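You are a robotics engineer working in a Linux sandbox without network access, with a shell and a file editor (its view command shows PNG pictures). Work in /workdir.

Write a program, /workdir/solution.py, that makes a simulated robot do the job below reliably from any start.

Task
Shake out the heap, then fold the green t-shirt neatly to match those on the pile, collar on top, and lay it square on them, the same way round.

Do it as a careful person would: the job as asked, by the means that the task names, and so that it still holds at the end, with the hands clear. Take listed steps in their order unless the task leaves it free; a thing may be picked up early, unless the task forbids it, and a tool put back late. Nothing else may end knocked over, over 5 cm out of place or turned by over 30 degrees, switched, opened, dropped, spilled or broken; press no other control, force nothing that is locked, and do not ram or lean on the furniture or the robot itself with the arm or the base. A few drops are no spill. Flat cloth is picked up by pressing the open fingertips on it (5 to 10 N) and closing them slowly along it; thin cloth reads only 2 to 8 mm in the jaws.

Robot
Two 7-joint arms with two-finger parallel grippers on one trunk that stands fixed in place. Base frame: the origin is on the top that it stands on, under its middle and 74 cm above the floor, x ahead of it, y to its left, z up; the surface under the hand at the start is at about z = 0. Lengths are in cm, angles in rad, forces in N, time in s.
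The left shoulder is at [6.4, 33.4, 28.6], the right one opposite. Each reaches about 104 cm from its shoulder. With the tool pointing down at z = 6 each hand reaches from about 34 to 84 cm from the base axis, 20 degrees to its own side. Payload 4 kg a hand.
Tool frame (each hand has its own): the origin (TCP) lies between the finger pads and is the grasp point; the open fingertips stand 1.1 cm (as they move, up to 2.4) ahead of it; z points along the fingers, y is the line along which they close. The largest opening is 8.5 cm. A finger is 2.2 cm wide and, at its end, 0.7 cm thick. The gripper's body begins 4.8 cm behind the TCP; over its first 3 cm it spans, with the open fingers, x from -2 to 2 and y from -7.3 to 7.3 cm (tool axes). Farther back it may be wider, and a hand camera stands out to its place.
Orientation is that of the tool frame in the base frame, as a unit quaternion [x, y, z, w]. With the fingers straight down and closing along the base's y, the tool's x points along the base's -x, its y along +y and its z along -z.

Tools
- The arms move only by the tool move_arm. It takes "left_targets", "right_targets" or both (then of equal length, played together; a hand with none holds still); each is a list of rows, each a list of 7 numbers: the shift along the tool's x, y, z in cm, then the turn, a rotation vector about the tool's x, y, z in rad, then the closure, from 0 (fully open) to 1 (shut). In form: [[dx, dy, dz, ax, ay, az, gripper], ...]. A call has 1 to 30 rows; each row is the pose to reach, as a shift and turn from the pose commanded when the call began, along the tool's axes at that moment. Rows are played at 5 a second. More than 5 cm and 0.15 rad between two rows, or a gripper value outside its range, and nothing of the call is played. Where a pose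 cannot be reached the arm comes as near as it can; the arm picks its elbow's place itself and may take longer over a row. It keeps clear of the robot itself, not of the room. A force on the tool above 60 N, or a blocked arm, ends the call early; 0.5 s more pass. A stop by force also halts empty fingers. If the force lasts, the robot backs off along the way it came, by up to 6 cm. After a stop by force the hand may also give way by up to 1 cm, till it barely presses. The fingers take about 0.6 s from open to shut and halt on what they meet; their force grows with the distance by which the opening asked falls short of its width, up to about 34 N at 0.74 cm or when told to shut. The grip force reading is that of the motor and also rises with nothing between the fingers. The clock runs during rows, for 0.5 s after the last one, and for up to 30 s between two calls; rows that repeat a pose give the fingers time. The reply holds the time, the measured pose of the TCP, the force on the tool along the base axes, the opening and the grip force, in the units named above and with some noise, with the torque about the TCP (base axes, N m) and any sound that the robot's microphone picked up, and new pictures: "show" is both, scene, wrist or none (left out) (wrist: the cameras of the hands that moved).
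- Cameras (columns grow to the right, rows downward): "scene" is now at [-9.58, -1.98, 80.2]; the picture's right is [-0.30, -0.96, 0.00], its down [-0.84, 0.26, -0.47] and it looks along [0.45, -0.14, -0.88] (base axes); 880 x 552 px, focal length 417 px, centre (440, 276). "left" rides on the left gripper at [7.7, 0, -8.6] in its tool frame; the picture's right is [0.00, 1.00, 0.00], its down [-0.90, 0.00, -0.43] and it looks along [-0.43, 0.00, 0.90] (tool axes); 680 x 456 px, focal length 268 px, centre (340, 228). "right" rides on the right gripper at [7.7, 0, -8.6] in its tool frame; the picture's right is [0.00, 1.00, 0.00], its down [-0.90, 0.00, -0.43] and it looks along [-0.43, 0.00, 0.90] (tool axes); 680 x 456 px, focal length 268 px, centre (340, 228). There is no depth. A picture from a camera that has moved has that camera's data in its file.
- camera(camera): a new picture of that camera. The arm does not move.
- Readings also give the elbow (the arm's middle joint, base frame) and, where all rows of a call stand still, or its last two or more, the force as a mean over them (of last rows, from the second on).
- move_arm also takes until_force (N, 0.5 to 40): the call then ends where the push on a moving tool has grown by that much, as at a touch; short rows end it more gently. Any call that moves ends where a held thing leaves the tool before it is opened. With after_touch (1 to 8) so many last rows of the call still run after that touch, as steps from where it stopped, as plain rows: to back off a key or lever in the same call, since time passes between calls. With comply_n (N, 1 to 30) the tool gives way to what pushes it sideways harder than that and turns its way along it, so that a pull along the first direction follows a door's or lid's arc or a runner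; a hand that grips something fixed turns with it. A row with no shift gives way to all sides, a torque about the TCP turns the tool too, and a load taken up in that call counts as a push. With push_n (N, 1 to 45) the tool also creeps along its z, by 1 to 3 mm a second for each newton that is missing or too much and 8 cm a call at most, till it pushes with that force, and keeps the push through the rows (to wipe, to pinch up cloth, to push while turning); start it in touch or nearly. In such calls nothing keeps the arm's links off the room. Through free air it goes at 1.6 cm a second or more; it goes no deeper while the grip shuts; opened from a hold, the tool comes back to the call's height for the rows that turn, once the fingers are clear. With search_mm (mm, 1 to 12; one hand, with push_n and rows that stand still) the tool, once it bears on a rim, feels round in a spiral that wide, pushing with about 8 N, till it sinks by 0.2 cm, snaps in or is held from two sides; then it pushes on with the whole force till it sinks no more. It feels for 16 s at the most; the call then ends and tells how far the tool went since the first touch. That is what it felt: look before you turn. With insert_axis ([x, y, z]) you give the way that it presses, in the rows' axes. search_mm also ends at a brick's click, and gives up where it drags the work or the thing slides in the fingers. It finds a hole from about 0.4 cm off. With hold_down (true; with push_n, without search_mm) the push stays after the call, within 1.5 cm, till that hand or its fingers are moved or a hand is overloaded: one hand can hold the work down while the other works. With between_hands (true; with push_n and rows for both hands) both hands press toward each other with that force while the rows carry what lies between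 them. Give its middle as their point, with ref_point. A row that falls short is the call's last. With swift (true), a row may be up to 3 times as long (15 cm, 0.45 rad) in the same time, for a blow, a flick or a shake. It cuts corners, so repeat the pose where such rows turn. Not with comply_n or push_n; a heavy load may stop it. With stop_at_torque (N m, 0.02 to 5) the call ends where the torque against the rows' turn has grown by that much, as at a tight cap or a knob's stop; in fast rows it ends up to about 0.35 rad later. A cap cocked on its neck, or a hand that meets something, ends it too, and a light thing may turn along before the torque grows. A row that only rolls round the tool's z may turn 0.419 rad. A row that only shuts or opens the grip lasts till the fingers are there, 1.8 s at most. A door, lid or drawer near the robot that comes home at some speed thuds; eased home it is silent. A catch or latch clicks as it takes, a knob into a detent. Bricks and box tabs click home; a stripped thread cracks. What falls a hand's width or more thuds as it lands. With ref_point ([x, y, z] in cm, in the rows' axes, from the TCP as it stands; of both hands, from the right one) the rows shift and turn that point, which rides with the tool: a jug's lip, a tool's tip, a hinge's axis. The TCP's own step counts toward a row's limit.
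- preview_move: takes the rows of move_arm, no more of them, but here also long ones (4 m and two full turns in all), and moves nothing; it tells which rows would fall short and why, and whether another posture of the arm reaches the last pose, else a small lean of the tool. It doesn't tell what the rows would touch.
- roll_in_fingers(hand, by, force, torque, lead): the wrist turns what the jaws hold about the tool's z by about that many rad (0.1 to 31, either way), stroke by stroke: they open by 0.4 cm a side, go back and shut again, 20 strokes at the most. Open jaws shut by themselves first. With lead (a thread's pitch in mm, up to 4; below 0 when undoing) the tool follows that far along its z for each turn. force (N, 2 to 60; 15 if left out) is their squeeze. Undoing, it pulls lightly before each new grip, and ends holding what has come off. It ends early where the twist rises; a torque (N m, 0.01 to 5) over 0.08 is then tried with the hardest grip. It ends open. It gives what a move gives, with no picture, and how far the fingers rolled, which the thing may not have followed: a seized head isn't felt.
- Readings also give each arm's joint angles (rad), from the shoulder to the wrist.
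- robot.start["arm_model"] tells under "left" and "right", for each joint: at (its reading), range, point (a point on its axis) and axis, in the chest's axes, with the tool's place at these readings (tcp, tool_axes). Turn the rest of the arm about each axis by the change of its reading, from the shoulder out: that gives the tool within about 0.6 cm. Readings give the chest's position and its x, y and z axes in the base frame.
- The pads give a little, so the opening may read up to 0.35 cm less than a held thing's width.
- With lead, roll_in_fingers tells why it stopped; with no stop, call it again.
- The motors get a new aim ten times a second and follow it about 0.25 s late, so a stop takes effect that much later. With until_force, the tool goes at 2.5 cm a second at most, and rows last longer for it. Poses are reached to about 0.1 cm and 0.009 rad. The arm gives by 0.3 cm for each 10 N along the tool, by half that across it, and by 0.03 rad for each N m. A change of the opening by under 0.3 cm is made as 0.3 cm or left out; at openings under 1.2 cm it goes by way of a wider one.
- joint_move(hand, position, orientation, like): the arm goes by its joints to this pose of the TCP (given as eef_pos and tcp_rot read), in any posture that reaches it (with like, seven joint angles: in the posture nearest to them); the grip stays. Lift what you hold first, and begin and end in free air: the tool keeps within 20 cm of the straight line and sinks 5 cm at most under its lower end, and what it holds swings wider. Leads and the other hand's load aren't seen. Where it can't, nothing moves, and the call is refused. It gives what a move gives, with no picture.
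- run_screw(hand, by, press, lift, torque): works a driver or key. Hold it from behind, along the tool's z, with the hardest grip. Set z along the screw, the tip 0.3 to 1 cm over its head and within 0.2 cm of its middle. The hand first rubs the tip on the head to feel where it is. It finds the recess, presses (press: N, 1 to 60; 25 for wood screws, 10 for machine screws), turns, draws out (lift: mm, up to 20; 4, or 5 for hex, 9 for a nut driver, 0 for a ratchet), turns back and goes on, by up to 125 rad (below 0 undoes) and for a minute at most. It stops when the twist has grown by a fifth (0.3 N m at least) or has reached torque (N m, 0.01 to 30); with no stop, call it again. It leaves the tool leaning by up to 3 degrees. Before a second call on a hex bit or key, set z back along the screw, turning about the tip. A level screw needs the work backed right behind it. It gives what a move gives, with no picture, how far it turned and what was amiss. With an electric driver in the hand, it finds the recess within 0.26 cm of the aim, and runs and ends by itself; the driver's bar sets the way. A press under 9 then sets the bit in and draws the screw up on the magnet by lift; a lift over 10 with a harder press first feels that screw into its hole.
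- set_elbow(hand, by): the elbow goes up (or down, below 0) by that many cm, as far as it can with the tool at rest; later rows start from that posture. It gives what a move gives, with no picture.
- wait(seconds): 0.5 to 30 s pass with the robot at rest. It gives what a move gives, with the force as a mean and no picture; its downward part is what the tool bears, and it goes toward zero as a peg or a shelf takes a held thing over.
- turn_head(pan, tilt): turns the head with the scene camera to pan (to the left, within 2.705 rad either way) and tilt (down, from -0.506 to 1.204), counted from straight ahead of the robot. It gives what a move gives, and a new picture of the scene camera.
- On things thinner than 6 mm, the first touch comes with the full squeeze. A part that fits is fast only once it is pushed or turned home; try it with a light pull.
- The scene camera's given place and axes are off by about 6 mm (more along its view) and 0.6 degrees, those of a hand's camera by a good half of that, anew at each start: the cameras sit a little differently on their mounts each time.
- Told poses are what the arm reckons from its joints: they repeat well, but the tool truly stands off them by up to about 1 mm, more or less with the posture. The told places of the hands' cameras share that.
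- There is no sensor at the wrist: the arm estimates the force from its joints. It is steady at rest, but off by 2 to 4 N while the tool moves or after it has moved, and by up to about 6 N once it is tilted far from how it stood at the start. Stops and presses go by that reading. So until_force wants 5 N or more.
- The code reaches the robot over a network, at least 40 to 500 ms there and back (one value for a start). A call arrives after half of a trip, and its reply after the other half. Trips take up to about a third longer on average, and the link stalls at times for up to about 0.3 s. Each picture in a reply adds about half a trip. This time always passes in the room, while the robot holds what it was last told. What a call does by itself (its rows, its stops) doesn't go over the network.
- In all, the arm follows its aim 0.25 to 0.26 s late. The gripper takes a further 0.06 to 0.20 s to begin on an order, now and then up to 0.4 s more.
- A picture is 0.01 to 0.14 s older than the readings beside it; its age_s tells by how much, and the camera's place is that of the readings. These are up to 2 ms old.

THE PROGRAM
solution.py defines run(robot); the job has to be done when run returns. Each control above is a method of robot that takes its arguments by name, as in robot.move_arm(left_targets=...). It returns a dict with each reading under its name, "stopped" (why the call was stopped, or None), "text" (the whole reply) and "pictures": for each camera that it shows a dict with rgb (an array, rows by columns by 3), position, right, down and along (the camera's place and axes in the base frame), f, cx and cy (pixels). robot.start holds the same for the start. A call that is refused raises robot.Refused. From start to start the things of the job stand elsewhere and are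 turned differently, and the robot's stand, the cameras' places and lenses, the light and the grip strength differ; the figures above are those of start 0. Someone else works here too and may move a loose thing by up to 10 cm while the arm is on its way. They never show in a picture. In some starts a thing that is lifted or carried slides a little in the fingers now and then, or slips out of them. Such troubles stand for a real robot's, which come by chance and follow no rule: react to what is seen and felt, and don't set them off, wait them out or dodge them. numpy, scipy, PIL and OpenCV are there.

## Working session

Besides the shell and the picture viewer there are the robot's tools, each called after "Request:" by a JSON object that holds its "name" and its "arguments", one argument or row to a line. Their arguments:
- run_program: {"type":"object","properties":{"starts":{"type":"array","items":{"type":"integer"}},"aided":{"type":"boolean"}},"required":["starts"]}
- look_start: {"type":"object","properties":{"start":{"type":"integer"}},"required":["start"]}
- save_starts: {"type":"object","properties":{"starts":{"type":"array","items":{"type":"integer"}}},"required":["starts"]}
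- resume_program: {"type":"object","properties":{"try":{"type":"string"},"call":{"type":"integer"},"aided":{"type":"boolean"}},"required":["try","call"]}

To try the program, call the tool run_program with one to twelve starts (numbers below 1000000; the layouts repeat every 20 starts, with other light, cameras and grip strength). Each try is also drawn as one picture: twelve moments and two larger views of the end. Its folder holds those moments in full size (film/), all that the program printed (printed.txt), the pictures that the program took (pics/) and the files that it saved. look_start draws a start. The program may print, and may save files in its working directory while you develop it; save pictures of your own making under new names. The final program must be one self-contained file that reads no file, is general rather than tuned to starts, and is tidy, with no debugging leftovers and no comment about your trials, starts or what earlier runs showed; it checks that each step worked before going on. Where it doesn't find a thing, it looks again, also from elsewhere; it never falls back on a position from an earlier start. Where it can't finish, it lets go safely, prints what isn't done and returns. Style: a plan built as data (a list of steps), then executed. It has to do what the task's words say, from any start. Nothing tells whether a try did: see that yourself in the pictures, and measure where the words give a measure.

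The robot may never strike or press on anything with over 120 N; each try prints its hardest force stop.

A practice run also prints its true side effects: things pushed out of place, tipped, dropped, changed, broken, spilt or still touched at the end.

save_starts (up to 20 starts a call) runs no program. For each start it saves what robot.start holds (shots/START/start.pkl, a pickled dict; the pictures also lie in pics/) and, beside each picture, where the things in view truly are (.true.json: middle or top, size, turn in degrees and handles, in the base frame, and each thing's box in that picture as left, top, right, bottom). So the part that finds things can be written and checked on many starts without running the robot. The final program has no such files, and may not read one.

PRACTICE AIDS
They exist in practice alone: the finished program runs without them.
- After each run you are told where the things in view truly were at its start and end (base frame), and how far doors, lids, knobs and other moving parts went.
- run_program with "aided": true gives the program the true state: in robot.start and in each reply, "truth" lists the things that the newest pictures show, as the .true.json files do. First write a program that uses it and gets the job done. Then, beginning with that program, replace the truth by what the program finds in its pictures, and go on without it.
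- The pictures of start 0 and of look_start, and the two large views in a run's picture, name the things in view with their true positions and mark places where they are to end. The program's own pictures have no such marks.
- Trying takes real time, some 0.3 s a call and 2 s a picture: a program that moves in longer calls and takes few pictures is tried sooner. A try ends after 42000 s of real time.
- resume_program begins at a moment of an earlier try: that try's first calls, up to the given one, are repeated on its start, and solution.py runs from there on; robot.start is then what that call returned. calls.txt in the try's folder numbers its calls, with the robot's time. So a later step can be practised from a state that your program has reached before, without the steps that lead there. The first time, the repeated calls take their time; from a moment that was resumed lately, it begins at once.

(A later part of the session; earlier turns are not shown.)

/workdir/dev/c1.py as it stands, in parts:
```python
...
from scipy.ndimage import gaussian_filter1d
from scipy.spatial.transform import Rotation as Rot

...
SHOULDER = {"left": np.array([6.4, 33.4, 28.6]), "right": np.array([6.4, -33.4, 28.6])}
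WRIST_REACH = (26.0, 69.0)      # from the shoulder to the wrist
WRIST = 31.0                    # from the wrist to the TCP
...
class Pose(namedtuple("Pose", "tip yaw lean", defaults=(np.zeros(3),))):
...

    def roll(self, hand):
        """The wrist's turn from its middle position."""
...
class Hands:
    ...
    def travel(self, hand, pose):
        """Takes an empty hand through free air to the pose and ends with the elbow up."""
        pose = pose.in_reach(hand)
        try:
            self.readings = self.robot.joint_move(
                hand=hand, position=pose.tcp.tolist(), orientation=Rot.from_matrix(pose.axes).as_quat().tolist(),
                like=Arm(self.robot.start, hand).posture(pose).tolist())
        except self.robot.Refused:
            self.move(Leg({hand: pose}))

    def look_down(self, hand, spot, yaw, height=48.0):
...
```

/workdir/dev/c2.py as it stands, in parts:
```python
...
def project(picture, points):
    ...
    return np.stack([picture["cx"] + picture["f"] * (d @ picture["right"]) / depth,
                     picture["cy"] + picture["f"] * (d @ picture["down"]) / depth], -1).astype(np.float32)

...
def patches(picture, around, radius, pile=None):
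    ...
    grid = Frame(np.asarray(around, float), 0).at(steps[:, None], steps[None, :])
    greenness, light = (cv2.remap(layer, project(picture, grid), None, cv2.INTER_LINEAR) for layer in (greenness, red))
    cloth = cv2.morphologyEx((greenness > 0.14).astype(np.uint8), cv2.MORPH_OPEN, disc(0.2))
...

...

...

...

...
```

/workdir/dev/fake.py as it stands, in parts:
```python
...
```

View /workdir/pics/v.png

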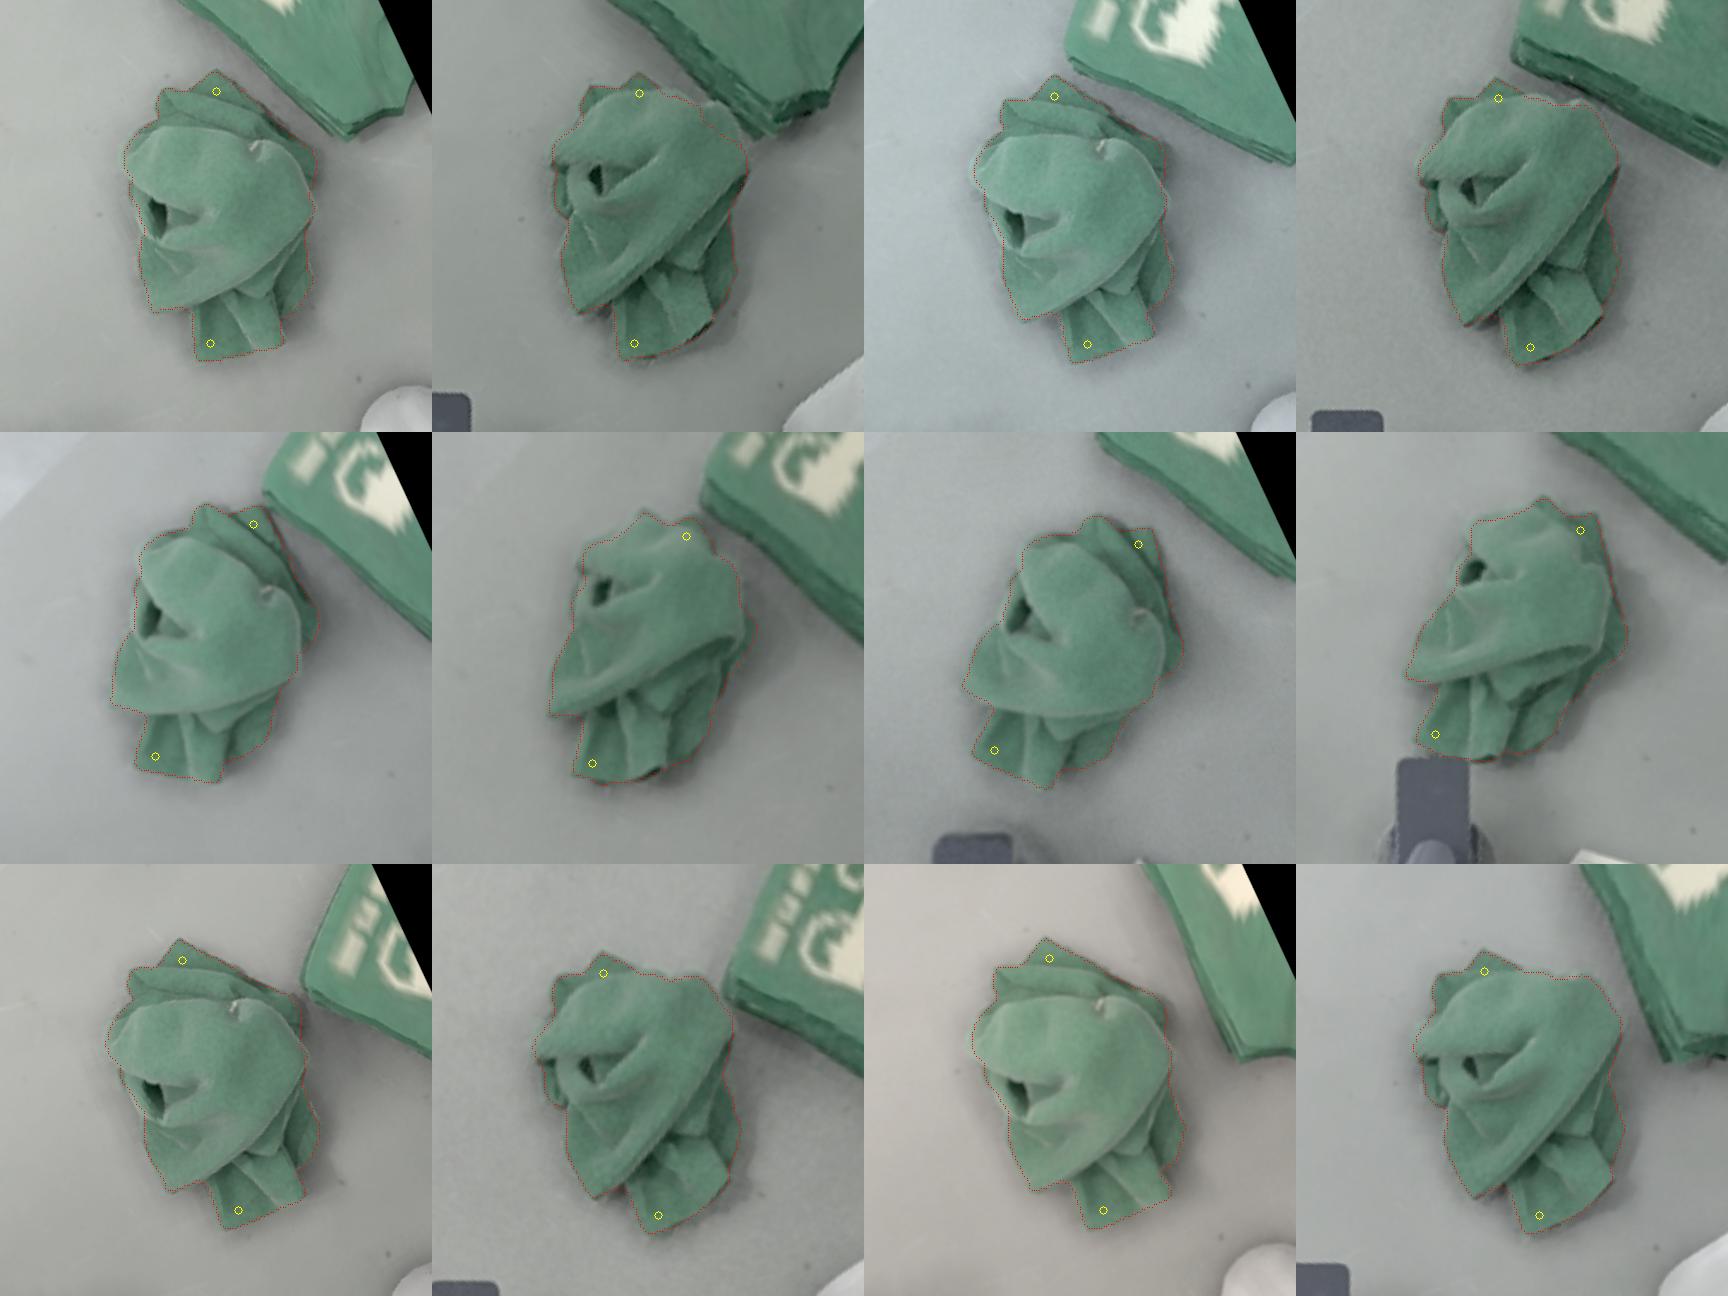

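```bash
cd /workdir/dev; python3 - <<'E'
s=open('c1.py').read()
s=s.replace("from scipy.spatial","from scipy.optimize import least_squares\nfrom scipy.spatial")
s=s.replace('''        pose = pose.in_reach(hand)
        try:
            self.readings = self.robot.joint_move(
                hand=hand, position=pose.tcp.tolist(), orientation=Rot.from_matrix(pose.axes).as_quat().tolist(),
                like=Arm(self.robot.start, hand).posture(pose).tolist())
        except self.robot.Refused:
            self.move(Leg({hand: pose}))
''','''        pose, here = pose.in_reach(hand), self.pose(hand)
        if np.linalg.norm(pose.tip - here.tip) < 0.5 and np.allclose(pose.axes, here.axes, atol=0.03):
            return
        try:
            self.readings = self.robot.joint_move(
                hand=hand, position=pose.tcp.tolist(), orientation=Rot.from_matrix(pose.axes).as_quat().tolist(),
                like=Arm(self.robot.start, hand).posture(pose).tolist())
        except self.robot.Refused:
            self.move(Leg({hand: pose}))
        if self.readings["stopped"]:
            raise Trouble(self.readings["stopped"])
''')
s=s.replace('''    def roll(self, hand):''','''    def lifted(self, height):
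        return self._replace(tip=self.tip + height * UP)

    def roll(self, hand):''')
open('c1.py','w').write(s)

s=open('c2.py').read()
a=s.index("def print_height("); b=s.index("def heap_ends(")
s=s[:a]+'''def locate_print(pictures, around):
    """From several views by one camera: the middle of a print, and the pixels by which that camera is off."""
    seen = [project(picture, printed(picture, around).emblem.mean(axis=0)) for picture in pictures]

    def misses(x):
        return np.concatenate([project(picture, x[:3]) + x[3:] - pixel for picture, pixel in zip(pictures, seen)])
    fit = least_squares(misses, np.r_[around, 0, 0])
    if np.abs(fit.fun).max() > 2 or np.abs(fit.x[3:]).max() > 14:
        raise Trouble("the views of the pile do not agree")
    return fit.x[:3], fit.x[3:]


'''+s[b:]
s=s.replace('''picture["cy"] + picture["f"] * (d @ picture["down"]) / depth], -1).astype(np.float32)''','''picture["cy"] + picture["f"] * (d @ picture["down"]) / depth], -1)''')
s=s.replace('''    greenness, light = (cv2.remap(layer, project(picture, grid), None, cv2.INTER_LINEAR) for layer in (greenness, red))''','''    pixels = project(picture, grid).astype(np.float32)
    greenness, light = (cv2.remap(layer, pixels, None, cv2.INTER_LINEAR) for layer in (greenness, red))''')
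s=s.replace('''class Packet(namedtuple("Packet", "frame length width")):
    """A folded shirt or a pile; the frame lies in the middle of its top and heads away from the collar."""
''','''class Block(namedtuple("Block", "frame length width")):
    """A box on the table, with its frame in the middle of its top. A pile's frame heads away from the collar."""
''')
s+='''

def print_frame(shirt, angle):
    """The middle of the print of a shirt that lies with its hem roughly towards that heading."""
    frame = Frame(shirt.emblem.mean(axis=0), lined_up(shirt.emblem, angle + np.arange(-15, 15.1, 0.5)))
    along, left = (np.percentile(values, (1, 99)).mean() for values in frame.local(shirt.emblem))
    return frame.moved(along, left)


def straight_edge(shirt, frame, half):
    """The edge ahead of the frame, as a frame on it that heads out of the cloth, and how far it is from straight."""
    lefts = np.arange(-half, half + 0.1, 0.5)
    ends = shirt.edge(frame, lefts)
    slope, middle = np.polyfit(lefts, ends, 1)
    return frame.moved(middle).turned(-np.degrees(np.arctan(slope))), float(np.abs(ends - middle - slope * lefts).max())


def sides(shirt, frame):
    """The frame moved sideways to the middle of the cloth, and the cloth's width there."""
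    left, right = (np.median(shirt.edge(frame.turned(turn), np.arange(-1.5, 1.6, 0.5))) for turn in (90, -90))
    return frame.moved(0, (left - right) / 2), left + right


def collar_tips(shirt, frame):
    """The two ends of the neckline, by hand; the frame lies on the print and heads towards the hem."""
    along, left = frame.local(shirt.outline)
    tips = {h: shirt.outline[np.argmax(0.25 * SIDE[h] * left - along - 9 * (abs(left) > 10))] for h in HANDS}
    if span(*tips.values()) < 3:
        tips = {h: frame.at(-shirt.edge(frame.turned(180), -5.0 * SIDE[h])[0], 5.0 * SIDE[h]) for h in HANDS}
    return tips


def shoulders(shirt, frame, distance):
    """The points of the shoulder seams that lie that far from the ends of the neckline, by hand."""
    found = {}
    for h, tip in collar_tips(shirt, frame).items():
        along, left = Frame(tip, frame.angle).local(shirt.outline)
        ring = (abs(np.hypot(along, left) - distance) < CELL) & (SIDE[h] * left > 0)
        if not ring.any():
            raise Trouble("a shoulder does not show")
        found[h] = shirt.outline[ring][np.argmin(along[ring])]
    return found
'''
open('c2.py','w').write(s)
E
cat > c3.py <<'E'


# ---------------------------------------------------------------- the job

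# Points of a hand that is ready to pinch, from its fingertips in the tool's axes.
HAND = np.array([[sx * x, sy * y, -back] for sx in (-1, 0, 1) for sy in (-1, 0, 1) for x, y, back in
                 ((1.1, 2.4, 0), (1.3, 2.9, 3.8), (1.8, 4.6, 5.8), (2, 6.3, 8), (2, 6.3, 10.5), (3.8, 3.8, 12.5),
                  (4.5, 4.5, 20))] + [[x, y, -back] for x in (6, 9.7) for y in (-2, 2) for back in (9, 13)])
MAST = (Block(Frame(np.array([0, 0, 9.0]), 0), 11, 11), Block(Frame(np.array([-4, 0, 14.0]), 0), 21.6, 6.4),
        Block(Frame(np.array([-7, 0, 90.0]), 0), 19, 5))
REST = Pose(np.array([30.0, 24.0, 36.0]), -40)      # of the left hand, while the right one looks
WORK = 25               # the heading across the free part of the table
PINCH = 3.2             # the opening from which cloth is pinched
CLOTH = 0.4             # the height of a shirt that lies flat


def between(poses):
    return span(poses["left"].tip, poses["right"].tip)


def abreast(frame, along, up, half, lean=0.0):
    """Both hands side by side, with the jaws along the frame's heading and the fingers leaned that way."""
    return {h: Pose(frame.at(along, SIDE[h] * half, up), frame.angle - 90, lean * heading(frame.angle)) for h in HANDS}


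class Job:
    """The steps of the plan, and what they have found out so far."""

    def __init__(self, robot):
        self.robot, self.hands = robot, Hands(robot)
        self.pile = None
        self.camera_offset = np.zeros(2)
        self.hem_shift = 0.0

    # -- looking

    def look(self, spot, yaw=WORK):
        self.hands.travel("left", REST)
        picture = self.hands.look_down("right", spot, yaw)
        return dict(picture, cx=picture["cx"] + self.camera_offset[0], cy=picture["cy"] + self.camera_offset[1])

    def search(self, find):
        """Looks round with the head until find makes something of the picture."""
        pan, tilt = self.robot.start["head pan, tilt"]
        for turn in (0, 0.6, -0.6, 1.3):
            try:
                return find(self.robot.turn_head(pan=pan + turn, tilt=tilt)["pictures"]["scene"])
            except Trouble as trouble:
                reason = trouble
                self.hands.travel("left", REST)
        raise reason

    def see_shirt(self, spot):
        spot = level(spot, CLOTH)
        return printed(self.look(spot), spot, 36, self.pile)

    def place(self, x, y, angle, needs):
        """A frame on the table, moved off the pile if that stands nearer than the room it needs."""
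        towards_pile = heading(-45)
        room = (self.pile.corners() @ towards_pile).min()
        return Frame(np.array([x, y, 0.0]) + min(0.0, room - needs) * towards_pile, angle)

    # -- handling

    def clearance(self, pose):
        points = pose.tip + HAND @ pose.axes.T
        return min(block.distance(points + up * UP).min() for block in (self.pile, *MAST) for up in (0, 3, 6, 9))

    def fit_in(self, hand, end):
        """The pose for pinching an end of the heap that keeps the hand off the pile and the mast."""
        def cost(turn, lean):
            pose = Pose(end.origin, end.angle + turn, -lean * heading(end.angle + turn)).in_reach(hand)
            crowding = max(0.0, 1.2 - self.clearance(pose)) + max(0.0, abs(pose.roll(hand)) - 165)
            return abs(turn - 8) / 30 + abs(lean - 8) / 14 + 2 * crowding, pose
        return min((cost(turn, lean) for turn in range(-82, 99, 15) for lean in (8, 0, -8, -16, -24)),
                   key=lambda pair: pair[0])[1]

    def pinch(self, poses, depth=0.0):
        """Presses the open fingertips on the cloth, closes them along it and lifts it a little."""
        poses = {h: pose.in_reach(h) for h, pose in poses.items()}
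        poses = {h: pose._replace(tip=level(pose.tip, np.abs(pose.axes[2, :2]) @ (1.1, 1.5) - depth))
                 for h, pose in poses.items()}

        def above(height):
            return {h: pose.lifted(height) for h, pose in poses.items()}
        for hand in ("right", "left"):
            self.hands.travel(hand, above(19)[hand])
        for hand in HANDS:
            self.robot.camera(camera=hand)
        self.hands.move(Leg(above(10), V["pinch"]), Leg(above(1.2)), Leg(above(0.0)), Leg(above(0.02)),
                        Leg(above(0.08), 0.0, 3), Leg(above(0.2), rows=3), Leg(above(3.0)), show="wrist")
        self.check_hold()
        return poses

    def check_hold(self):
        empty = self.hands.empty()
        if empty:
            raise Trouble("nothing is in the %s hand" % " and the ".join(empty))

    def stretch(self, line, half, most):
        """Draws the hands apart until the cloth between them is taut; line gives their poses for half that distance."""
        self.hands.move(Leg(line(most)), step=0.5, until_force=5.0)
        self.check_hold()
        reached = between({h: self.hands.pose(h) for h in HANDS}) / 2
        return max(half, reached - 0.4) if self.hands.readings["stopped"] else most

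    def shake(self, line, heights):
        self.hands.move(*(Leg(line(height)) for height in heights for _ in range(2)), swift=True, show="scene")
        self.check_hold()

    def release(self, *legs, step=4.6):
        """Ends the legs by opening the jaws and drawing the hands straight up."""
        def above(height):
            return {h: pose.lifted(height) for h, pose in legs[-1].poses.items()}
        self.hands.move(*legs, step=step, show="both")
        self.check_hold()
        self.hands.move(Leg(above(0.5), PINCH + 0.3), Leg(above(1.5), rows=3), Leg(above(15)), show="scene")

    # -- steps

    def find_pile(self):
        ahead = np.array([25.0, -10.0, 5.0])
        spot = self.search(lambda picture: printed(picture, ahead, 60)).middle if self.pile is None else self.pile.frame.origin
        self.camera_offset = np.zeros(2)
        spot = level(spot, 5.0)
        if self.pile is None:
            spot = printed(self.look(spot), spot).emblem.mean(axis=0)
        pictures = [self.look(spot + 12 * heading(70)), self.look(spot), self.look(spot, WORK - 90)]
        spot, self.camera_offset = locate_print(pictures, spot)
        self.measure_pile(spot)
        print("pile", self.pile, spot, self.camera_offset)

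    def measure_pile(self, spot):
        pile = Block.of(printed(self.look(spot, WORK - 90), spot))
        if not (12 < pile.width < pile.length < 30):
            raise Trouble("the pile's outline is not that of a folded shirt")
        self.pile = pile

    def shake_out(self):
        def heap_in(picture, around=np.array([20.0, -5.0, 2.0]), radius=55):
            found = [patch for patch in patches(picture, around, radius, self.pile) if patch.area > 100]
            if not found:
                raise Trouble("the green shirt is not in view")
            return found[0]
        spot = level(self.search(heap_in).middle, CLOTH)
        ends = heap_ends(heap_in(self.look(spot), spot, 35))
        ends.sort(key=lambda end: end.origin @ heading(-25))
        poses = self.pinch({h: self.fit_in(h, end) for h, end in zip(HANDS, ends)}, 0.1)
        print("G1", poses, [self.clearance(p) for p in poses.values()])
        hem = self.place(32, 1, WORK, 39)

        def line(along, up, half):
            return {h: Pose(hem.at(along, SIDE[h] * half, up), yaw) for h, yaw in zip(HANDS, (200, -50))}
        self.hands.move(Leg({h: pose.lifted(13) for h, pose in poses.items()}), Leg(line(-1, 37.6, 21)))
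        half = self.stretch(lambda half: line(-1, 37.6, half), 21, V["half1"])
        print("half", half)
        self.shake(lambda up: line(-1, up, half), (31.6, 41.6, 31.6, 39.6))
        self.release(Leg(line(2, 32.6, half)), Leg(line(-2, 25.6, half)), Leg(line(-13, 14.6, half - 3)),
                     Leg(line(-16, 8.6, half - 6)))

    def spread(self):
        shirt = self.see_shirt(self.place(32, 1, WORK, 39).at(-3))
        hem, bow = straight_edge(shirt, Frame(shirt.middle, WORK), 9)
        middle, width = sides(shirt, hem.moved(-8))
        print("hem", hem, bow, middle, width)
        if bow > 3 or not 24 < width < 36 or abs(hem.angle - WORK) > 25:
            raise Trouble("the hem does not lie open")
        half = width / 2 - V["hem_in"]
        poses = self.pinch({h: Pose(middle.at(shirt.edge(middle, SIDE[h] * half)[0] - 3.5, SIDE[h] * half),
                                    middle.angle - 90) for h in HANDS})
        half = between(poses) / 2
        collar = self.place(15, 0, 0, 35)
        self.hands.move(Leg(abreast(middle, -2, 15, half)), Leg(abreast(collar, 8, 43, half - 0.2)))
        half = self.stretch(lambda half: abreast(collar, 8, 43, half), half - 0.2, half + V["stretch2"])
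        print("half", half)
        self.shake(lambda up: abreast(collar, 8, up, half), (47, 40, 47, 44))
        self.release(*(Leg(abreast(collar, along, up, half)) for along, up in ((0, 44), (1.5, 38), (12, 25.5), (29, 9))))
        self.lying = collar

    def halve(self):
        shirt = self.see_shirt(self.lying.at(11))
        frame = print_frame(shirt, self.lying.angle)
        seams = shoulders(shirt, frame, V["shoulder"])
        print("shoulders", frame, collar_tips(shirt, frame), seams)
        poses = self.pinch({h: Pose(seams[h] + 2.4 * heading(frame.angle), frame.angle - 90) for h in HANDS})
        half = between(poses) / 2
        end = self.place(17, 1, WORK, 34)
        self.hands.move(Leg({h: pose._replace(tip=pose.tip + 15 * UP + 5 * heading(frame.angle)) for h, pose in poses.items()}),
                        Leg(abreast(end, 5, 42, half - 0.2)))
        half = self.stretch(lambda half: abreast(end, 5, 42, half), half - 0.2, max(half + 0.5, 5.15 + 0.9 * V["shoulder"] + V["stretch3"]))
        print("half", half)
        self.shake(lambda up: abreast(end, 5, up, half), (46, 39, 46, 42))
        shift, tilt = self.hem_shift - 0.45 * (V["shoulder"] - 7) * 0, -V["tilt"]
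        path = ((-3.5 + shift, 40, 0), (-2 + shift, 35, 0), (7 + shift, 27, 0), (19.5 + shift, 15, 0), (13, 13, 0.3 * tilt),
                (6, 9, 0.7 * tilt), (0.7, 4.5, tilt), (0, 1.6, tilt))
        self.release(*(Leg(abreast(end, along, up, half, lean)) for along, up, lean in path), step=3.3)
        self.lying = end.moved(-7)

    def see_half(self):
        shirt = self.see_shirt(self.lying.at(11))
        frame = print_frame(shirt, self.lying.angle)
        fold, bow = straight_edge(shirt, frame, 9)
        tips = collar_tips(shirt, frame)
        length = -np.mean([fold.local(tip)[0] for tip in tips.values()])
        print("half-folded", frame, fold, "bow", round(bow, 2), "length", round(length, 2), "tips", [np.round(fold.local(t), 1) for t in tips.values()],
              "sides", sides(shirt, fold.moved(-2.5)))
        return shirt, frame, fold, bow, tips, length

    def check_half(self):
        for attempt in range(V["redo"]):
            shirt, frame, fold, bow, tips, length = self.see_half()
            neck = span(*tips.values())
            if abs(length - 22.8) < 1.3 and bow < 1.0 and abs(fold.angle - frame.angle) < 5 and neck > 9:
                return
            if neck > 9:
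                self.hem_shift += float(np.clip(1.6 * (22.8 - length), -4, 4))
            self.halve()

    def stack(self):
        self.measure_pile(self.pile.frame.origin)
        shirt, frame, fold, bow, tips, length = self.see_half()
        fold = Frame(fold.origin, (fold.angle + frame.angle) / 2)
        side, pile = V["side"], self.pile.frame
        grips = {"left": -2.2, "right": -length + np.clip(2 * length - 39.3, V["grip_s"], 9.5)}

        def line(frame, left, up):
            return {h: Pose(frame.at(grips[h], side * left, up), frame.angle, -SIDE[h] * 8 * heading(frame.angle)) for h in HANDS}
        V["pinch"] = V["pinch4"]
        self.pinch(line(fold, V["a"], 0), -0.15)
        goal = pile.moved(0.3 + length / 2 - 0.6, 0, 0.3)
        midway = Frame(level((fold.origin + goal.origin) / 2), fold.angle + wrap(goal.angle - fold.angle) / 2)
        self.hands.move(Leg(line(fold, V["a"] - 3, 14)), Leg(line(fold, V["a"] - 14, 36)), Leg(line(midway, 4, 43)),
                        Leg(line(goal, 8.2, 37)), Leg(line(goal, 8.2, 37), rows=2), show="both")
        self.check_hold()
        k = V["turn"]
        path = ((0.5, 34), (k, 35 - k), (12.5, 14), (8, 7.5), (3.5, 3.2), (0, 2))
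        self.hands.move(*(Leg(line(goal, 8.2 - x, up)) for x, up in path[:2]), step=3, show="both")
        self.release(*(Leg(line(goal, 8.2 - x, up)) for x, up in path[2:]), step=2.5)

    def inspect(self):
        spot = self.pile.frame.at(up=1.2)
        self.hands.move(Leg({"left": self.hands.pose("left").lifted(12)}))
        stack = Block.of(printed(self.look(spot, WORK - 90), spot))
        print("stack", np.round(self.pile.frame.local(stack.frame.origin), 1), wrap(stack.frame.angle - self.pile.frame.angle), stack.length, stack.width)
        self.look(spot + 16 * heading(115), WORK - 90)
        self.look(spot + 14 * heading(25), WORK)
        self.robot.camera(camera="scene")

    def let_go(self):
        pass
E
cat > r1.py <<'E'

V = dict(pinch=3.2, pinch4=3.2, half1=23, hem_in=3.5, stretch2=1.0, shoulder=7.0, stretch3=1.0, tilt=30, redo=1, side=1, a=9.2, turn=17.5, grip_s=7.0)
HEAPS = [(24.3,-17.7),(27.8,-10.8),(22.5,-15.1),(25.9,-8.4),(.6,15.9),(17.9,-14),(24.2,-16.9),(28.4,-11.8),(-.8,15.7),(25,-17),(17.2,-10),(29.6,-14.3),(27.5,-11.6),(21.3,-16.2),(25.7,-14.1),(25.6,-14.1),(28.4,-9.5),(25,-4),(26.4,-5.8),(20,-6.9)]
PILES = [42,45.5,39.1,34.1,16.3,45.2,38.1,46,22.3,43.7,44.9,51,42.3,38.9,35.7,41.5,40.4,41.2,40.9,38]
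def layout(T):
    c = [t for t in T if "club" in t["name"]][0]["centre"]; p = max((q for q in T if "folded" in q["name"]), key=lambda q: q["centre"][2])["centre"]
    return int(np.argmin([span(c, h) + abs(p[0] - x) for h, x in zip(HEAPS, PILES)]))
VARIANTS = {
 0: {}, 1: dict(tilt=50), 2: dict(shoulder=5.5), 3: dict(shoulder=8.5, tilt=50), 6: dict(pinch4=4.2), 7: dict(hem_in=2.5, half1=24, turn=16),
 11: dict(side=-1), 13: dict(shoulder=8.5, pinch4=4.2, hem_in=2.5), 10: dict(tilt=50, shoulder=5.5), 15: dict(half1=24), 16: dict(hem_in=2.5, turn=19), 19: {}}
def run(robot):
    import traceback
    np.set_printoptions(precision=2, suppress=True, legacy="1.25")
    n = layout(robot.start["truth"]); V.update(VARIANTS.get(n, {})); print("layout", n, V)
    job = Job(Spy(robot))
    for step in (job.find_pile, job.shake_out, job.spread, job.halve, job.check_half, job.stack, job.inspect):
        for attempt in range(2):
            try:
                step(); break
            except Exception as e:
                print("FAILED", step.__name__, traceback.format_exc())
                if not str(e).startswith("nothing") or attempt or max(job.hands.pose(h).tip[2] for h in HANDS) > 6: return
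                job.hands.move(Leg(job.hands.raised(3.5), 3.5, 3), Leg(job.hands.raised(18)))
E
python3 - <<'E'
s=open('fake.py').read()
s=s.replace('''    def camera(s,camera): s.t+=.5; return s.reply()
    def turn_head(s,pan,tilt): s.t+=1.5; return s.reply()''','''    def camera(s,camera): s.t+=.5; r=s.reply(); r['pictures']={camera:s.render(camera)}; return r
    def turn_head(s,pan,tilt): s.t+=1.5; return s.camera('scene')
    def render(s,cam):
        p=dict(s.start['pictures'][cam])
        if cam!='scene':
            t,R,_,_=s.A[cam].fk(s.q[cam]); p.update(position=t+R@[7.7,0,-8.6],right=R@[0,1,0],down=R@[-.9026,0,-.4305],along=R@[-.4305,0,.9026])
        im=np.full(p['rgb'].shape,150,np.uint8); G=(55,115,85); W=(225,220,195)
        def poly(o,a,pts,col,z):
            P=np.array([o[0],o[1],z])+np.array(pts)[:,:1]*hd(a)+np.array(pts)[:,1:]*hd(a+90)
            if ((P-p['position'])@p['along']).min()>3: cv2.fillPoly(im,[(proj(p,P)*8).astype(np.int32)],col,cv2.LINE_AA,3)
        def sym(h): return h+[(x,-y) for x,y in h[::-1]]
        def emb(o,a,z):
            for b in ([(19,6.1),(20.5,6.1)],[(11,5),(14,5)],[(8.5,1),(18,1)]): poly(o,a,sym(b),W,z)
        def packet(o,a,z): poly(o,a,sym([(1,0),(0,5.1),(2,8.8),(21.8,8.8)]),G,z); emb(o,a,z)
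        sh=[t for t in s.start['truth'] if 'club' in t['name']][0]; pl=max((q for q in s.start['truth'] if 'folded' in q['name']),key=lambda q:q['centre'][2])
        a=pl['yaw']-90
        for z in (0,2,4,6): packet(np.array(pl['centre'])-10.9*hd(a),a,z)
        top=[(1,0),(0,5.1),(5,15),(12,23),(17,19),(15,15)]
        if not s.rel:
            d=np.array(sh['neck'])-sh['centre']; poly(sh['centre'],np.degrees(np.arctan2(d[1],d[0]))-45,[(-11,-.6),(-9,-5),(-3,-9),(9,-5.5),(8.5,-2),(13,-1.2),(11.5,5.5),(7,8),(-5,7.5)],G,.3)
        else:
            L,R=s.rel[-1]; m=(L+R)/2; a=np.degrees(np.arctan2(*(L-R)[1::-1]))-90; n=len(s.rel)
            if m[2]>5 and n>3: packet(np.array(pl['centre'])-10.9*hd(pl['yaw']-90),pl['yaw']-90,7.4)
            elif n==1: o=m-8*hd(a); poly(o,a,sym([(0,0),(0,23),(6,19),(7,15),(27,15)]),G,.3); emb(o-10*hd(a),a,.3)
            elif n==2: o=m-29*hd(a); poly(o,a,sym(top+[(40,15)]),G,.3); emb(o,a,.3)
            else: o=m-7*hd(a); poly(o,a,sym(top+[(22.8 if n>3 else s.first,15)]),G,.3); emb(o,a,.3)
        p['rgb']=im; return p''')
s=s.replace("s.g={h:0 for h in s.A}","s.g={h:0 for h in s.A}; s.rel=[]; s.first=22.8")
s=s.replace('''        Z={h:s.A[h].fk''','''        if len(H)==2 and s.g['left']>.95 and kw['left_targets'][-1][6]<.9: s.rel.append([s.A[h].fk(s.q[h])[0]+2.4*s.A[h].fk(s.q[h])[1][:,2] for h in H])
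        Z={h:s.A[h].fk''')
s=s.replace("r.pop('truth')","r.pop('truth'); r['stopped']=None")
s=s.replace('''    solution.print=print
    for i in sys.argv[1:]: print('=====',i); solution.run(Fake(int(i)))''','''    import importlib
    for i in sys.argv[1:]: importlib.reload(solution); solution.print=print; print('=====',i); solution.run(Fake(int(i)))''')
open('fake.py','w').write(s)
E
cat c1.py c2.py c3.py dbg.py r1.py > ../solution.py; python3 -c "
import pickle; s=pickle.load(open('/workdir/shots/0/start.pkl','rb')); print(s.keys()); print({k:type(v) for k,v in s['pictures']['scene'].items()})"; time python3 fake.py 0 | cut -c1-260
```

```text
dict_keys(['stopped', 'text', 't', 'left_eef_pos', 'left_tcp_rot', 'left_force', 'left_torque', 'left_width', 'left_grip_force', 'left_joint angles', 'left_elbow', 'right_eef_pos', 'right_tcp_rot', 'right_force', 'right_torque', 'right_width', 'right_grip_force', 'right_joint angles', 'right_elbow', 'chest position', 'chest axes', 'head pan, tilt', 'pictures', 'arm_model'])
{'position': <class 'numpy.ndarray'>, 'right': <class 'numpy.ndarray'>, 'down': <class 'numpy.ndarray'>, 'along': <class 'numpy.ndarray'>, 'f': <class 'float'>, 'cx': <class 'float'>, 'cy': <class 'float'>, 'age_s': <class 'float'>, 'rgb': <class 'numpy.ndarray'>}
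===== 0
layout 0 {'pinch': 3.2, 'pinch4': 3.2, 'half1': 23, 'hem_in': 3.5, 'stretch2': 1.0, 'shoulder': 7.0, 'stretch3': 1.0, 'tilt': 30, 'redo': 1, 'side': 1, 'a': 9.2, 'turn': 17.5, 'grip_s': 7.0}
#1 find_pile/search turn_head rows= t=2.0 real=0 
#2 find_pile/look/travel joint_move rows=0 t=5.0 real=0  
    l p=[30.0, 24.0, 38.4] F=[0.0, 0.0, 0.0] w=8.5 g=0.1 q=[0.35, -0.14, 0.0, 1.74, -0.0, 1.54, 0.34]
#3 find_pile/look/look_down/travel joint_move rows=0 t=8.0 real=0  
    r p=[35.58, -36.72, 38.47] F=[0.0, 0.0, 0.0] w=8.5 g=0.1 q=[-0.21, -0.12, 0.0, 1.73, -0.08, 1.43, 0.66]
#4 find_pile/look/look_down camera rows= t=8.5 real=0 
#5 find_pile/look/look_down/travel joint_move rows=0 t=11.5 real=0  
    r p=[43.44, -23.76, 38.47] F=[0.0, 0.0, 0.0] w=8.5 g=0.1 q=[0.22, 0.08, 0.0, 1.54, -0.03, 1.4, 0.22]
#6 find_pile/look/look_down camera rows= t=12.0 real=0 
#7 find_pile/look/look_down/travel joint_move rows=0 t=15.0 real=0  
    r p=[39.33, -35.04, 38.47] F=[0.0, 0.0, 0.0] w=8.5 g=0.1 q=[-0.13, -0.04, 0.0, 1.65, -0.07, 1.41, 0.57]
#8 find_pile/look/look_down camera rows= t=15.5 real=0 
#9 find_pile/look/look_down/travel joint_move rows=0 t=18.5 real=0  
    r p=[42.48, -26.39, 38.47] F=[0.0, 0.0, 0.0] w=8.5 g=0.1 q=[0.28, 0.12, 0.0, 1.5, 0.13, 1.51, -1.42]
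#10 find_pile/look/look_down camera rows= t=19.0 real=0 
#11 find_pile/measure_pile/look/look_down camera rows= t=19.5 real=0 
pile Block(frame=Frame(origin=array([ 42.06, -34.87,   6.17]), angle=39.0), length=22.03355963950716, width=17.872789333919492) [ 45.18 -32.33   6.17] [-0.07  0.01]
#12 shake_out/search turn_head rows= t=21.5 real=0 
#13 shake_out/look/look_down/travel joint_move rows=0 t=24.5 real=0  
    r p=[16.82, -20.11, 38.47] F=[0.0, 0.0, 0.0] w=8.5 g=0.1 q=[0.99, -0.44, 0.0, 1.93, 0.07, 1.54, -0.55]
    ! gap -6.4 rightupper-backwall
#14 shake_out/look/look_down camera rows= t=25.0 real=0 
#15 shake_out/pinch/travel joint_move rows=0 t=28.0 real=0  
    r p=[33.96, -18.48, 21.43] F=[0.0, 0.0, 0.0] w=8.5 g=0.1 q=[0.43, 0.22, 0.0, 1.94, -0.06, 1.11, -0.34]
#16 shake_out/pinch/travel joint_move rows=0 t=31.0 real=0  
    l p=[12.54, -15.78, 21.43] F=[0.0, 0.0, 0.0] w=8.5 g=0.1 q=[1.52, 0.5, 0.0, 1.51, 0.15, 1.12, 1.59]
#17 shake_out/pinch camera rows= t=31.5 real=0 
#18 shake_out/pinch camera rows= t=32.0 real=0 
#19 shake_out/pinch move_arm rows=13 t=35.4 real=1  
    l p=[12.53, -15.78, 5.43] F=[0.0, 0.0, 0.0] w=0.4 g=0.1 q=[1.54, 0.73, 0.03, 1.7, 0.19, 0.71, 1.52] 
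    r p=[33.96, -18.47, 5.43] F=[0.0, 0.0, 0.0] w=0.4 g=0.1 q=[0.42, 0.55, -0.01, 2.15, -0.08, 0.57, -0.3]
G1 {'left': Pose(tip=array([ 12.87, -15.79,   0.05]), yaw=177.76111577918633, lean=array([ 7.99, -0.31, -0.  ])), 'right': Pose(tip=array([ 33.63, -18.5 ,   0.05]), yaw=3.4993054721060597, lean=array([-7.99, -0.49, -0.  ]))} [5.810267848154354, 1.8993850151543
#20 shake_out move_arm rows=13 t=38.8 real=1  
    l p=[22.22, 19.61, 40.0] F=[0.0, 0.0, 0.0] w=0.4 g=0.1 q=[1.14, -0.28, 0.31, 1.78, 0.08, 1.63, 1.95] 
    r p=[39.97, -18.46, 40.0] F=[0.0, 0.0, 0.0] w=0.4 g=0.1 q=[0.53, 0.13, 0.15, 1.42, -0.02, 1.59, -1.25]
#21 shake_out/stretch move_arm rows=5 t=40.6 real=1  
    l p=[21.37, 21.42, 40.0] F=[0.0, 0.0, 0.0] w=0.4 g=0.1 q=[1.14, -0.32, 0.3, 1.81, 0.1, 1.65, 1.95] 
    r p=[40.81, -20.26, 40.0] F=[0.0, 0.0, 0.0] w=0.4 g=0.1 q=[0.49, 0.13, 0.17, 1.42, -0.02, 1.59, -1.19]
half 23
#22 shake_out/shake move_arm rows=8 t=43.0 real=1  
    l p=[21.38, 21.42, 42.0] F=[0.0, 0.0, 0.0] w=0.4 g=0.1 q=[1.14, -0.32, 0.3, 1.74, 0.09, 1.71, 1.95] 
    r p=[40.81, -20.27, 42.0] F=[0.0, 0.0, 0.0] w=0.4 g=0.1 q=[0.49, 0.13, 0.18, 1.35, -0.02, 1.66, -1.19]
#23 shake_out/release move_arm rows=10 t=45.8 real=1  
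    l p=[10.31, 9.65, 11.0] F=[0.0, 0.0, 0.0] w=0.4 g=0.1 q=[1.36, 0.22, -0.03, 2.44, 0.01, 0.49, 1.39] 
    r p=[24.72, -21.15, 11.0] F=[0.0, 0.0, 0.0] w=0.4 g=0.1 q=[0.62, 0.2, 0.07, 2.47, -0.03, 0.5, -1.4]
#24 shake_out/release move_arm rows=7 t=48.0 real=1  
    l p=[10.32, 9.64, 26.0] F=[0.0, 0.0, 0.0] w=3.5 g=0.1 q=[1.35, -0.11, -0.03, 2.12, -0.0, 1.13, 1.41] 
    r p=[24.69, -21.17, 26.0] F=[0.0, 0.0, 0.0] w=3.5 g=0.1 q=[0.64, -0.16, 0.07, 2.16, 0.01, 1.14, -1.45]
#25 spread/see_shirt/look/travel joint_move rows=0 t=51.0 real=1  
    l p=[30.0, 24.0, 38.4] F=[0.0, 0.0, 0.0] w=3.5 g=0.1 q=[0.35, -0.14, 0.0, 1.74, -0.0, 1.54, 0.34]
#26 spread/see_shirt/look/look_down/travel joint_move rows=0 t=54.0 real=1  
    r p=[23.38, -3.02, 38.47] F=[0.0, 0.0, 0.0] w=3.5 g=0.1 q=[1.12, 0.0, 0.0, 1.62, 0.08, 1.42, -0.69]
#27 spread/see_shirt/look/look_down camera rows= t=54.5 real=1 
hem Frame(origin=array([34.87,  2.34,  0.4 ]), angle=25.07927653594599) 0.10100614141348198 Frame(origin=array([27.63, -1.06,  0.4 ]), angle=25.07927653594599) 30.399619798271168
#28 spread/pinch/travel joint_move rows=0 t=57.5 real=1  
    r p=[36.64, -9.76, 21.4] F=[0.0, 0.0, 0.0] w=3.5 g=0.1 q=[0.65, 0.28, 0.0, 1.85, -0.0, 1.01, -1.78]
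#29 spread/pinch/travel joint_move rows=0 t=60.5 real=1  
    l p=[26.74, 11.44, 21.4] F=[0.0, 0.0, 0.0] w=3.5 g=0.1 q=[0.8, 0.1, 0.0, 2.08, -0.0, 0.96, 0.33]
#30 spread/pinch camera rows= t=61.0 real=1 
#31 spread/pinch camera rows= t=61.5 real=1 
#32 spread/pinch move_arm rows=13 t=64.9 real=1  
    l p=[26.73, 11.44, 5.4] F=[0.0, 0.0, 0.0] w=0.4 g=0.1 q=[0.8, 0.48, 0.0, 2.32, -0.0, 0.34, 0.33] 
    r p=[36.64, -9.76, 5.4] F=[0.0, 0.0, 0.0] w=0.4 g=0.1 q=[0.65, 0.58, 0.0, 2.05, -0.0, 0.51, -1.78]
#33 spread move_arm rows=11 t=67.9 real=1  
    l p=[23.0, 11.5, 45.4] F=[0.0, 0.0, 0.0] w=0.4 g=0.1 q=[0.96, -0.08, 0.06, 1.47, 0.0, 1.76, 0.67] 
    r p=[23.0, -11.5, 45.4] F=[0.0, 0.0, 0.0] w=0.4 g=0.1 q=[0.8, -0.08, -0.09, 1.47, -0.01, 1.76, -2.46]
#34 spread/stretch move_arm rows=3 t=69.3 real=1  
    l p=[23.0, 12.7, 45.4] F=[0.0, 0.0, 0.0] w=0.4 g=0.1 q=[0.95, -0.11, 0.07, 1.49, 0.01, 1.76, 0.69] 
    r p=[23.0, -12.69, 45.4] F=[0.0, 0.0, 0.0] w=0.4 g=0.1 q=[0.78, -0.1, -0.07, 1.48, -0.01, 1.76, -2.43]
half 12.699811885726707
#35 spread/shake move_arm rows=8 t=71.7 real=1  
    l p=[23.0, 12.7, 46.4] F=[0.0, 0.0, 0.0] w=0.4 g=0.1 q=[0.95, -0.1, 0.07, 1.45, 0.01, 1.79, 0.69] 
    r p=[23.0, -12.7, 46.4] F=[0.0, 0.0, 0.0] w=0.4 g=0.1 q=[0.78, -0.1, -0.07, 1.45, -0.01, 1.79, -2.43]
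#36 spread/release move_arm rows=14 t=75.3 real=1  
    l p=[44.0, 12.7, 11.4] F=[0.0, 0.0, 0.0] w=0.4 g=0.1 q=[0.63, 0.53, 0.2, 1.85, -0.15, 0.78, 1.22] 
    r p=[44.0, -12.7, 11.4] F=[0.0, 0.0, 0.0] w=0.4 g=0.1 q=[0.53, 0.53, 0.06, 1.85, -0.05, 0.77, -2.02]
#37 spread/release move_arm rows=7 t=77.5 real=1  
    l p=[44.0, 12.7, 26.4] F=[0.0, 0.0, 0.0] w=3.5 g=0.1 q=[0.66, 0.33, 0.24, 1.61, -0.08, 1.21, 1.16] 
    r p=[44.0, -12.7, 26.4] F=[0.0, 0.0, 0.0] w=3.5 g=0.1 q=[0.54, 0.33, 0.07, 1.6, -0.03, 1.21, -2.03]
#38 halve/see_shirt/look/travel joint_move rows=0 t=80.5 real=1  
    l p=[30.0, 24.0, 38.4] F=[0.0, 0.0, 0.0] w=3.5 g=0.1 q=[0.35, -0.14, 0.0, 1.74, -0.0, 1.54, 0.34]
#39 halve/see_shirt/look/look_down/travel joint_move rows=0 t=83.5 real=1  
    r p=[20.1, -2.75, 38.47] F=[0.0, 0.0, 0.0] w=3.5 g=0.1 q=[1.22, -0.02, 0.0, 1.64, 0.09, 1.43, -0.79]
#40 halve/see_shirt/look/look_down camera rows= t=84.0 real=1 
shoulders Frame(origin=array([29.7,  0. ,  0.4]), angle=0.0) {'left': array([15. ,  5.2,  0.4]), 'right': array([15.2, -5.4,  0.4])} {'left': array([18.2, 11.6,  0.4]), 'right': array([ 18.2, -11.6,   0.4])}
#41 halve/pinch/travel joint_move rows=0 t=87.0 real=2  
    r p=[20.6, -11.6, 21.4] F=[0.0, 0.0, 0.0] w=3.5 g=0.1 q=[0.97, 0.01, 0.0, 2.18, -0.0, 0.95, -2.54]
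#42 halve/pinch/travel joint_move rows=0 t=90.0 real=2  
    l p=[20.6, 11.6, 21.4] F=[0.0, 0.0, 0.0] w=3.5 g=0.1 q=[0.97, 0.01, 0.0, 2.18, -0.0, 0.95, 0.6]
#43 halve/pinch camera rows= t=90.5 real=2 
#44 halve/pinch camera rows= t=91.0 real=2 
#45 halve/pinch move_arm rows=13 t=94.4 real=2  
    l p=[20.6, 11.6, 5.4] F=[0.0, 0.0, 0.0] w=0.4 g=0.1 q=[0.97, 0.44, 0.0, 2.44, -0.0, 0.26, 0.61] 
    r p=[20.6, -11.6, 5.4] F=[0.0, 0.0, 0.0] w=0.4 g=0.1 q=[0.97, 0.44, 0.0, 2.44, -0.0, 0.26, -2.54]
#46 halve move_arm rows=10 t=97.2 real=2  
    l p=[16.71, 13.44, 44.4] F=[0.0, 0.0, 0.0] w=0.4 g=0.1 q=[0.9, -0.21, -0.12, 1.6, -0.02, 1.75, 0.12] 
    r p=[26.35, -7.22, 44.4] F=[0.0, 0.0, 0.0] w=0.4 g=0.1 q=[0.87, 0.04, -0.03, 1.38, 0.0, 1.72, -2.04]
#47 halve/stretch move_arm rows=3 t=98.6 real=2  
    l p=[16.27, 14.4, 44.4] F=[0.0, 0.0, 0.0] w=0.4 g=0.1 q=[0.89, -0.23, -0.11, 1.61, -0.03, 1.76, 0.13] 
    r p=[26.79, -8.17, 44.4] F=[0.0, 0.0, 0.0] w=0.4 g=0.1 q=[0.85, 0.03, -0.02, 1.39, 0.0, 1.72, -2.01]
half 12.45
#48 halve/shake move_arm rows=8 t=101.0 real=2  
    l p=[16.27, 14.4, 44.4] F=[0.0, 0.0, 0.0] w=0.4 g=0.1 q=[0.89, -0.23, -0.11, 1.61, -0.03, 1.76, 0.13] 
    r p=[26.79, -8.17, 44.4] F=[0.0, 0.0, 0.0] w=0.4 g=0.1 q=[0.85, 0.03, -0.02, 1.39, 0.0, 1.72, -2.01]
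#49 halve/release move_arm rows=24 t=106.6 real=2  
    l p=[12.86, 12.67, 3.69] F=[0.0, 0.0, 0.0] w=0.4 g=0.1 q=[0.54, 0.66, -0.11, 2.47, -0.85, 0.48, 1.35] 
    r p=[23.35, -9.78, 3.68] F=[0.0, 0.0, 0.0] w=0.4 g=0.1 q=[0.72, 0.78, -0.05, 1.91, -0.15, 0.96, -1.78]
#50 halve/release move_arm rows=7 t=108.8 real=2  
    l p=[12.83, 12.79, 18.68] F=[0.0, 0.0, 0.0] w=3.5 g=0.1 q=[0.62, 0.13, 0.05, 2.35, -0.52, 1.03, 0.92] 
    r p=[23.35, -9.77, 18.68] F=[0.0, 0.0, 0.0] w=3.5 g=0.1 q=[0.72, 0.48, -0.05, 1.8, -0.14, 1.36, -1.84]
#51 check_half/see_half/see_shirt/look/travel joint_move rows=0 t=111.8 real=2  
    l p=[30.0, 24.0, 38.4] F=[0.0, 0.0, 0.0] w=3.5 g=0.1 q=[0.35, -0.14, 0.0, 1.74, -0.0, 1.54, 0.34]
#52 check_half/see_half/see_shirt/look/look_down/travel joint_move rows=0 t=114.8 real=2  
    r p=[14.72, -0.06, 38.47] F=[0.0, 0.0, 0.0] w=3.5 g=0.1 q=[1.41, 0.01, 0.0, 1.61, 0.11, 1.45, -0.98]
#53 check_half/see_half/see_shirt/look/look_down camera rows= t=115.3 real=2 
half-folded Frame(origin=array([23.88,  4.25,  0.4 ]), angle=24.5) Frame(origin=array([31.48,  7.71,  0.4 ]), angle=24.802428277937402) bow 0.1 length 22.92 tips [array([-22.9,   4.8]), array([-22.9,  -5.1])] sides (Frame(origin=array([29.2 ,  6.68,  0.4 ]), a
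#54 stack/measure_pile/look/look_down/travel joint_move rows=0 t=118.3 real=2  
    r p=[39.31, -28.97, 38.47] F=[0.0, 0.0, 0.0] w=3.5 g=0.1 q=[0.23, 0.03, 0.0, 1.59, 0.13, 1.5, -1.38]
#55 stack/measure_pile/look/look_down camera rows= t=118.8 real=2 
#56 stack/see_half/see_shirt/look/look_down/travel joint_move rows=0 t=121.8 real=2  
    r p=[14.72, -0.06, 38.47] F=[0.0, 0.0, 0.0] w=3.5 g=0.1 q=[1.41, 0.01, 0.0, 1.61, 0.11, 1.45, -0.98]
#57 stack/see_half/see_shirt/look/look_down camera rows= t=122.3 real=2 
half-folded Frame(origin=array([23.88,  4.25,  0.4 ]), angle=24.5) Frame(origin=array([31.48,  7.71,  0.4 ]), angle=24.802428277937402) bow 0.1 length 22.92 tips [array([-22.9,   4.8]), array([-22.9,  -5.1])] sides (Frame(origin=array([29.2 ,  6.68,  0.4 ]), a
#58 stack/pinch/travel joint_move rows=0 t=125.3 real=2  
    r p=[12.87, 9.29, 21.68] F=[0.0, 0.0, 0.0] w=3.5 g=0.1 q=[1.5, 0.33, 0.0, 1.78, 0.15, 0.97, -1.14]
#59 stack/pinch/travel joint_move rows=0 t=128.3 real=2  
    l p=[25.95, 15.29, 21.68] F=[0.0, 0.0, 0.0] w=3.5 g=0.1 q=[0.58, 0.07, 0.0, 2.12, -0.14, 1.03, -0.94]
#60 stack/pinch camera rows= t=128.8 real=2 
#61 stack/pinch camera rows= t=129.3 real=2 
#62 stack/pinch move_arm rows=13 t=132.7 real=2  
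    l p=[25.94, 15.3, 5.68] F=[0.0, 0.0, 0.0] w=0.4 g=0.1 q=[0.55, 0.47, -0.05, 2.36, -0.25, 0.4, -0.78] 
    r p=[12.87, 9.3, 5.68] F=[0.0, 0.0, 0.0] w=0.4 g=0.1 q=[1.53, 0.61, 0.04, 1.98, 0.21, 0.49, -1.24]
#63 stack move_arm rows=19 t=137.3 real=3  
    l p=[43.52, -21.79, 45.6] F=[0.0, 0.0, 0.0] w=0.4 g=0.1 q=[0.9, 0.57, 0.02, 0.72, -0.2, 1.4, -1.57] 
    r p=[32.93, -31.7, 45.85] F=[0.0, 0.0, 0.0] w=0.4 g=0.1 q=[1.21, -0.35, 0.79, 1.56, 0.22, 1.7, 0.28]
    ! row 16/19 gap -1.3 rightupper-backwall
#64 stack move_arm rows=10 t=140.1 real=3  
    l p=[54.3, -35.11, 25.88] F=[0.0, 0.0, 0.0] w=0.4 g=0.1 q=[0.89, 0.94, 0.0, 0.73, -0.24, 0.86, -1.47] 
    r p=[43.94, -45.31, 26.35] F=[0.0, 0.0, 0.0] w=0.4 g=0.1 q=[1.74, -0.5, 1.77, 1.8, 0.43, 1.16, 0.6]
    ! row 1/10 gap -2.0 rightupper-backwall
#65 stack/release move_arm rows=12 t=143.3 real=3  
    l p=[44.1, -22.65, 10.85] F=[0.0, 0.0, 0.0] w=0.4 g=0.1 q=[0.92, 1.06, 0.04, 0.76, -0.18, 1.33, -1.53] 
    r p=[32.93, -31.7, 10.85] F=[0.0, 0.0, 0.0] w=0.4 g=0.1 q=[2.17, -0.38, 2.09, 2.47, 0.63, 0.43, 0.08]
    ! row 0/12 gap 1.2 rightupper-backwall
#66 stack/release move_arm rows=7 t=145.5 real=3  
    l p=[43.92, -22.38, 25.82] F=[0.0, 0.0, 0.0] w=3.5 g=0.1 q=[0.91, 0.83, 0.04, 0.76, -0.18, 1.41, -1.55] 
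    r p=[32.92, -31.7, 25.86] F=[0.0, 0.0, 0.0] w=3.5 g=0.1 q=[1.3, -0.35, 1.05, 2.16, 0.29, 1.05, 0.29]
    ! row 6/7 gap -0.5 rightupper-backwall
#67 inspect move_arm rows=3 t=146.9 real=3  
    l p=[43.69, -22.04, 37.72] F=[0.0, 0.0, 0.0] w=3.5 g=0.1 q=[0.9, 0.66, 0.03, 0.75, -0.19, 1.42, -1.56]
    ! row 0/3 gap -0.5 rightupper-backwall
#68 inspect/look/travel joint_move rows=0 t=149.9 real=3  
    l p=[30.0, 24.0, 38.4] F=[0.0, 0.0, 0.0] w=3.5 g=0.1 q=[0.35, -0.14, 0.0, 1.74, -0.0, 1.54, 0.34]
    ! gap -0.5 rightupper-backwall
#69 inspect/look/look_down/travel joint_move rows=0 t=152.9 real=3  
    r p=[39.29, -28.97, 38.47] F=[0.0, 0.0, 0.0] w=3.5 g=0.1 q=[0.23, 0.03, 0.0, 1.59, 0.13, 1.5, -1.38]
#70 inspect/look/look_down camera rows= t=153.4 real=3 
stack [0. 0.] 0.0 22.09489009081136 18.057783640292314
#71 inspect/look/look_down/travel joint_move rows=0 t=156.4 real=3  
    r p=[32.53, -14.47, 38.47] F=[0.0, 0.0, 0.0] w=3.5 g=0.1 q=[0.73, 0.04, 0.0, 1.57, 0.13, 1.56, -1.86]
#72 inspect/look/look_down camera rows= t=156.9 real=3 
#73 inspect/look/look_down/travel joint_move rows=0 t=159.9 real=3  
    r p=[48.83, -31.71, 38.47] F=[0.0, 0.0, 0.0] w=3.5 g=0.1 q=[-0.01, 0.18, 0.0, 1.41, -0.06, 1.43, 0.46]
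#74 inspect/look/look_down camera rows= t=160.4 real=3 
#75 inspect camera rows= t=160.9 real=3 
real	0m3.939s
user	0m3.383s
sys	0m0.200s
```

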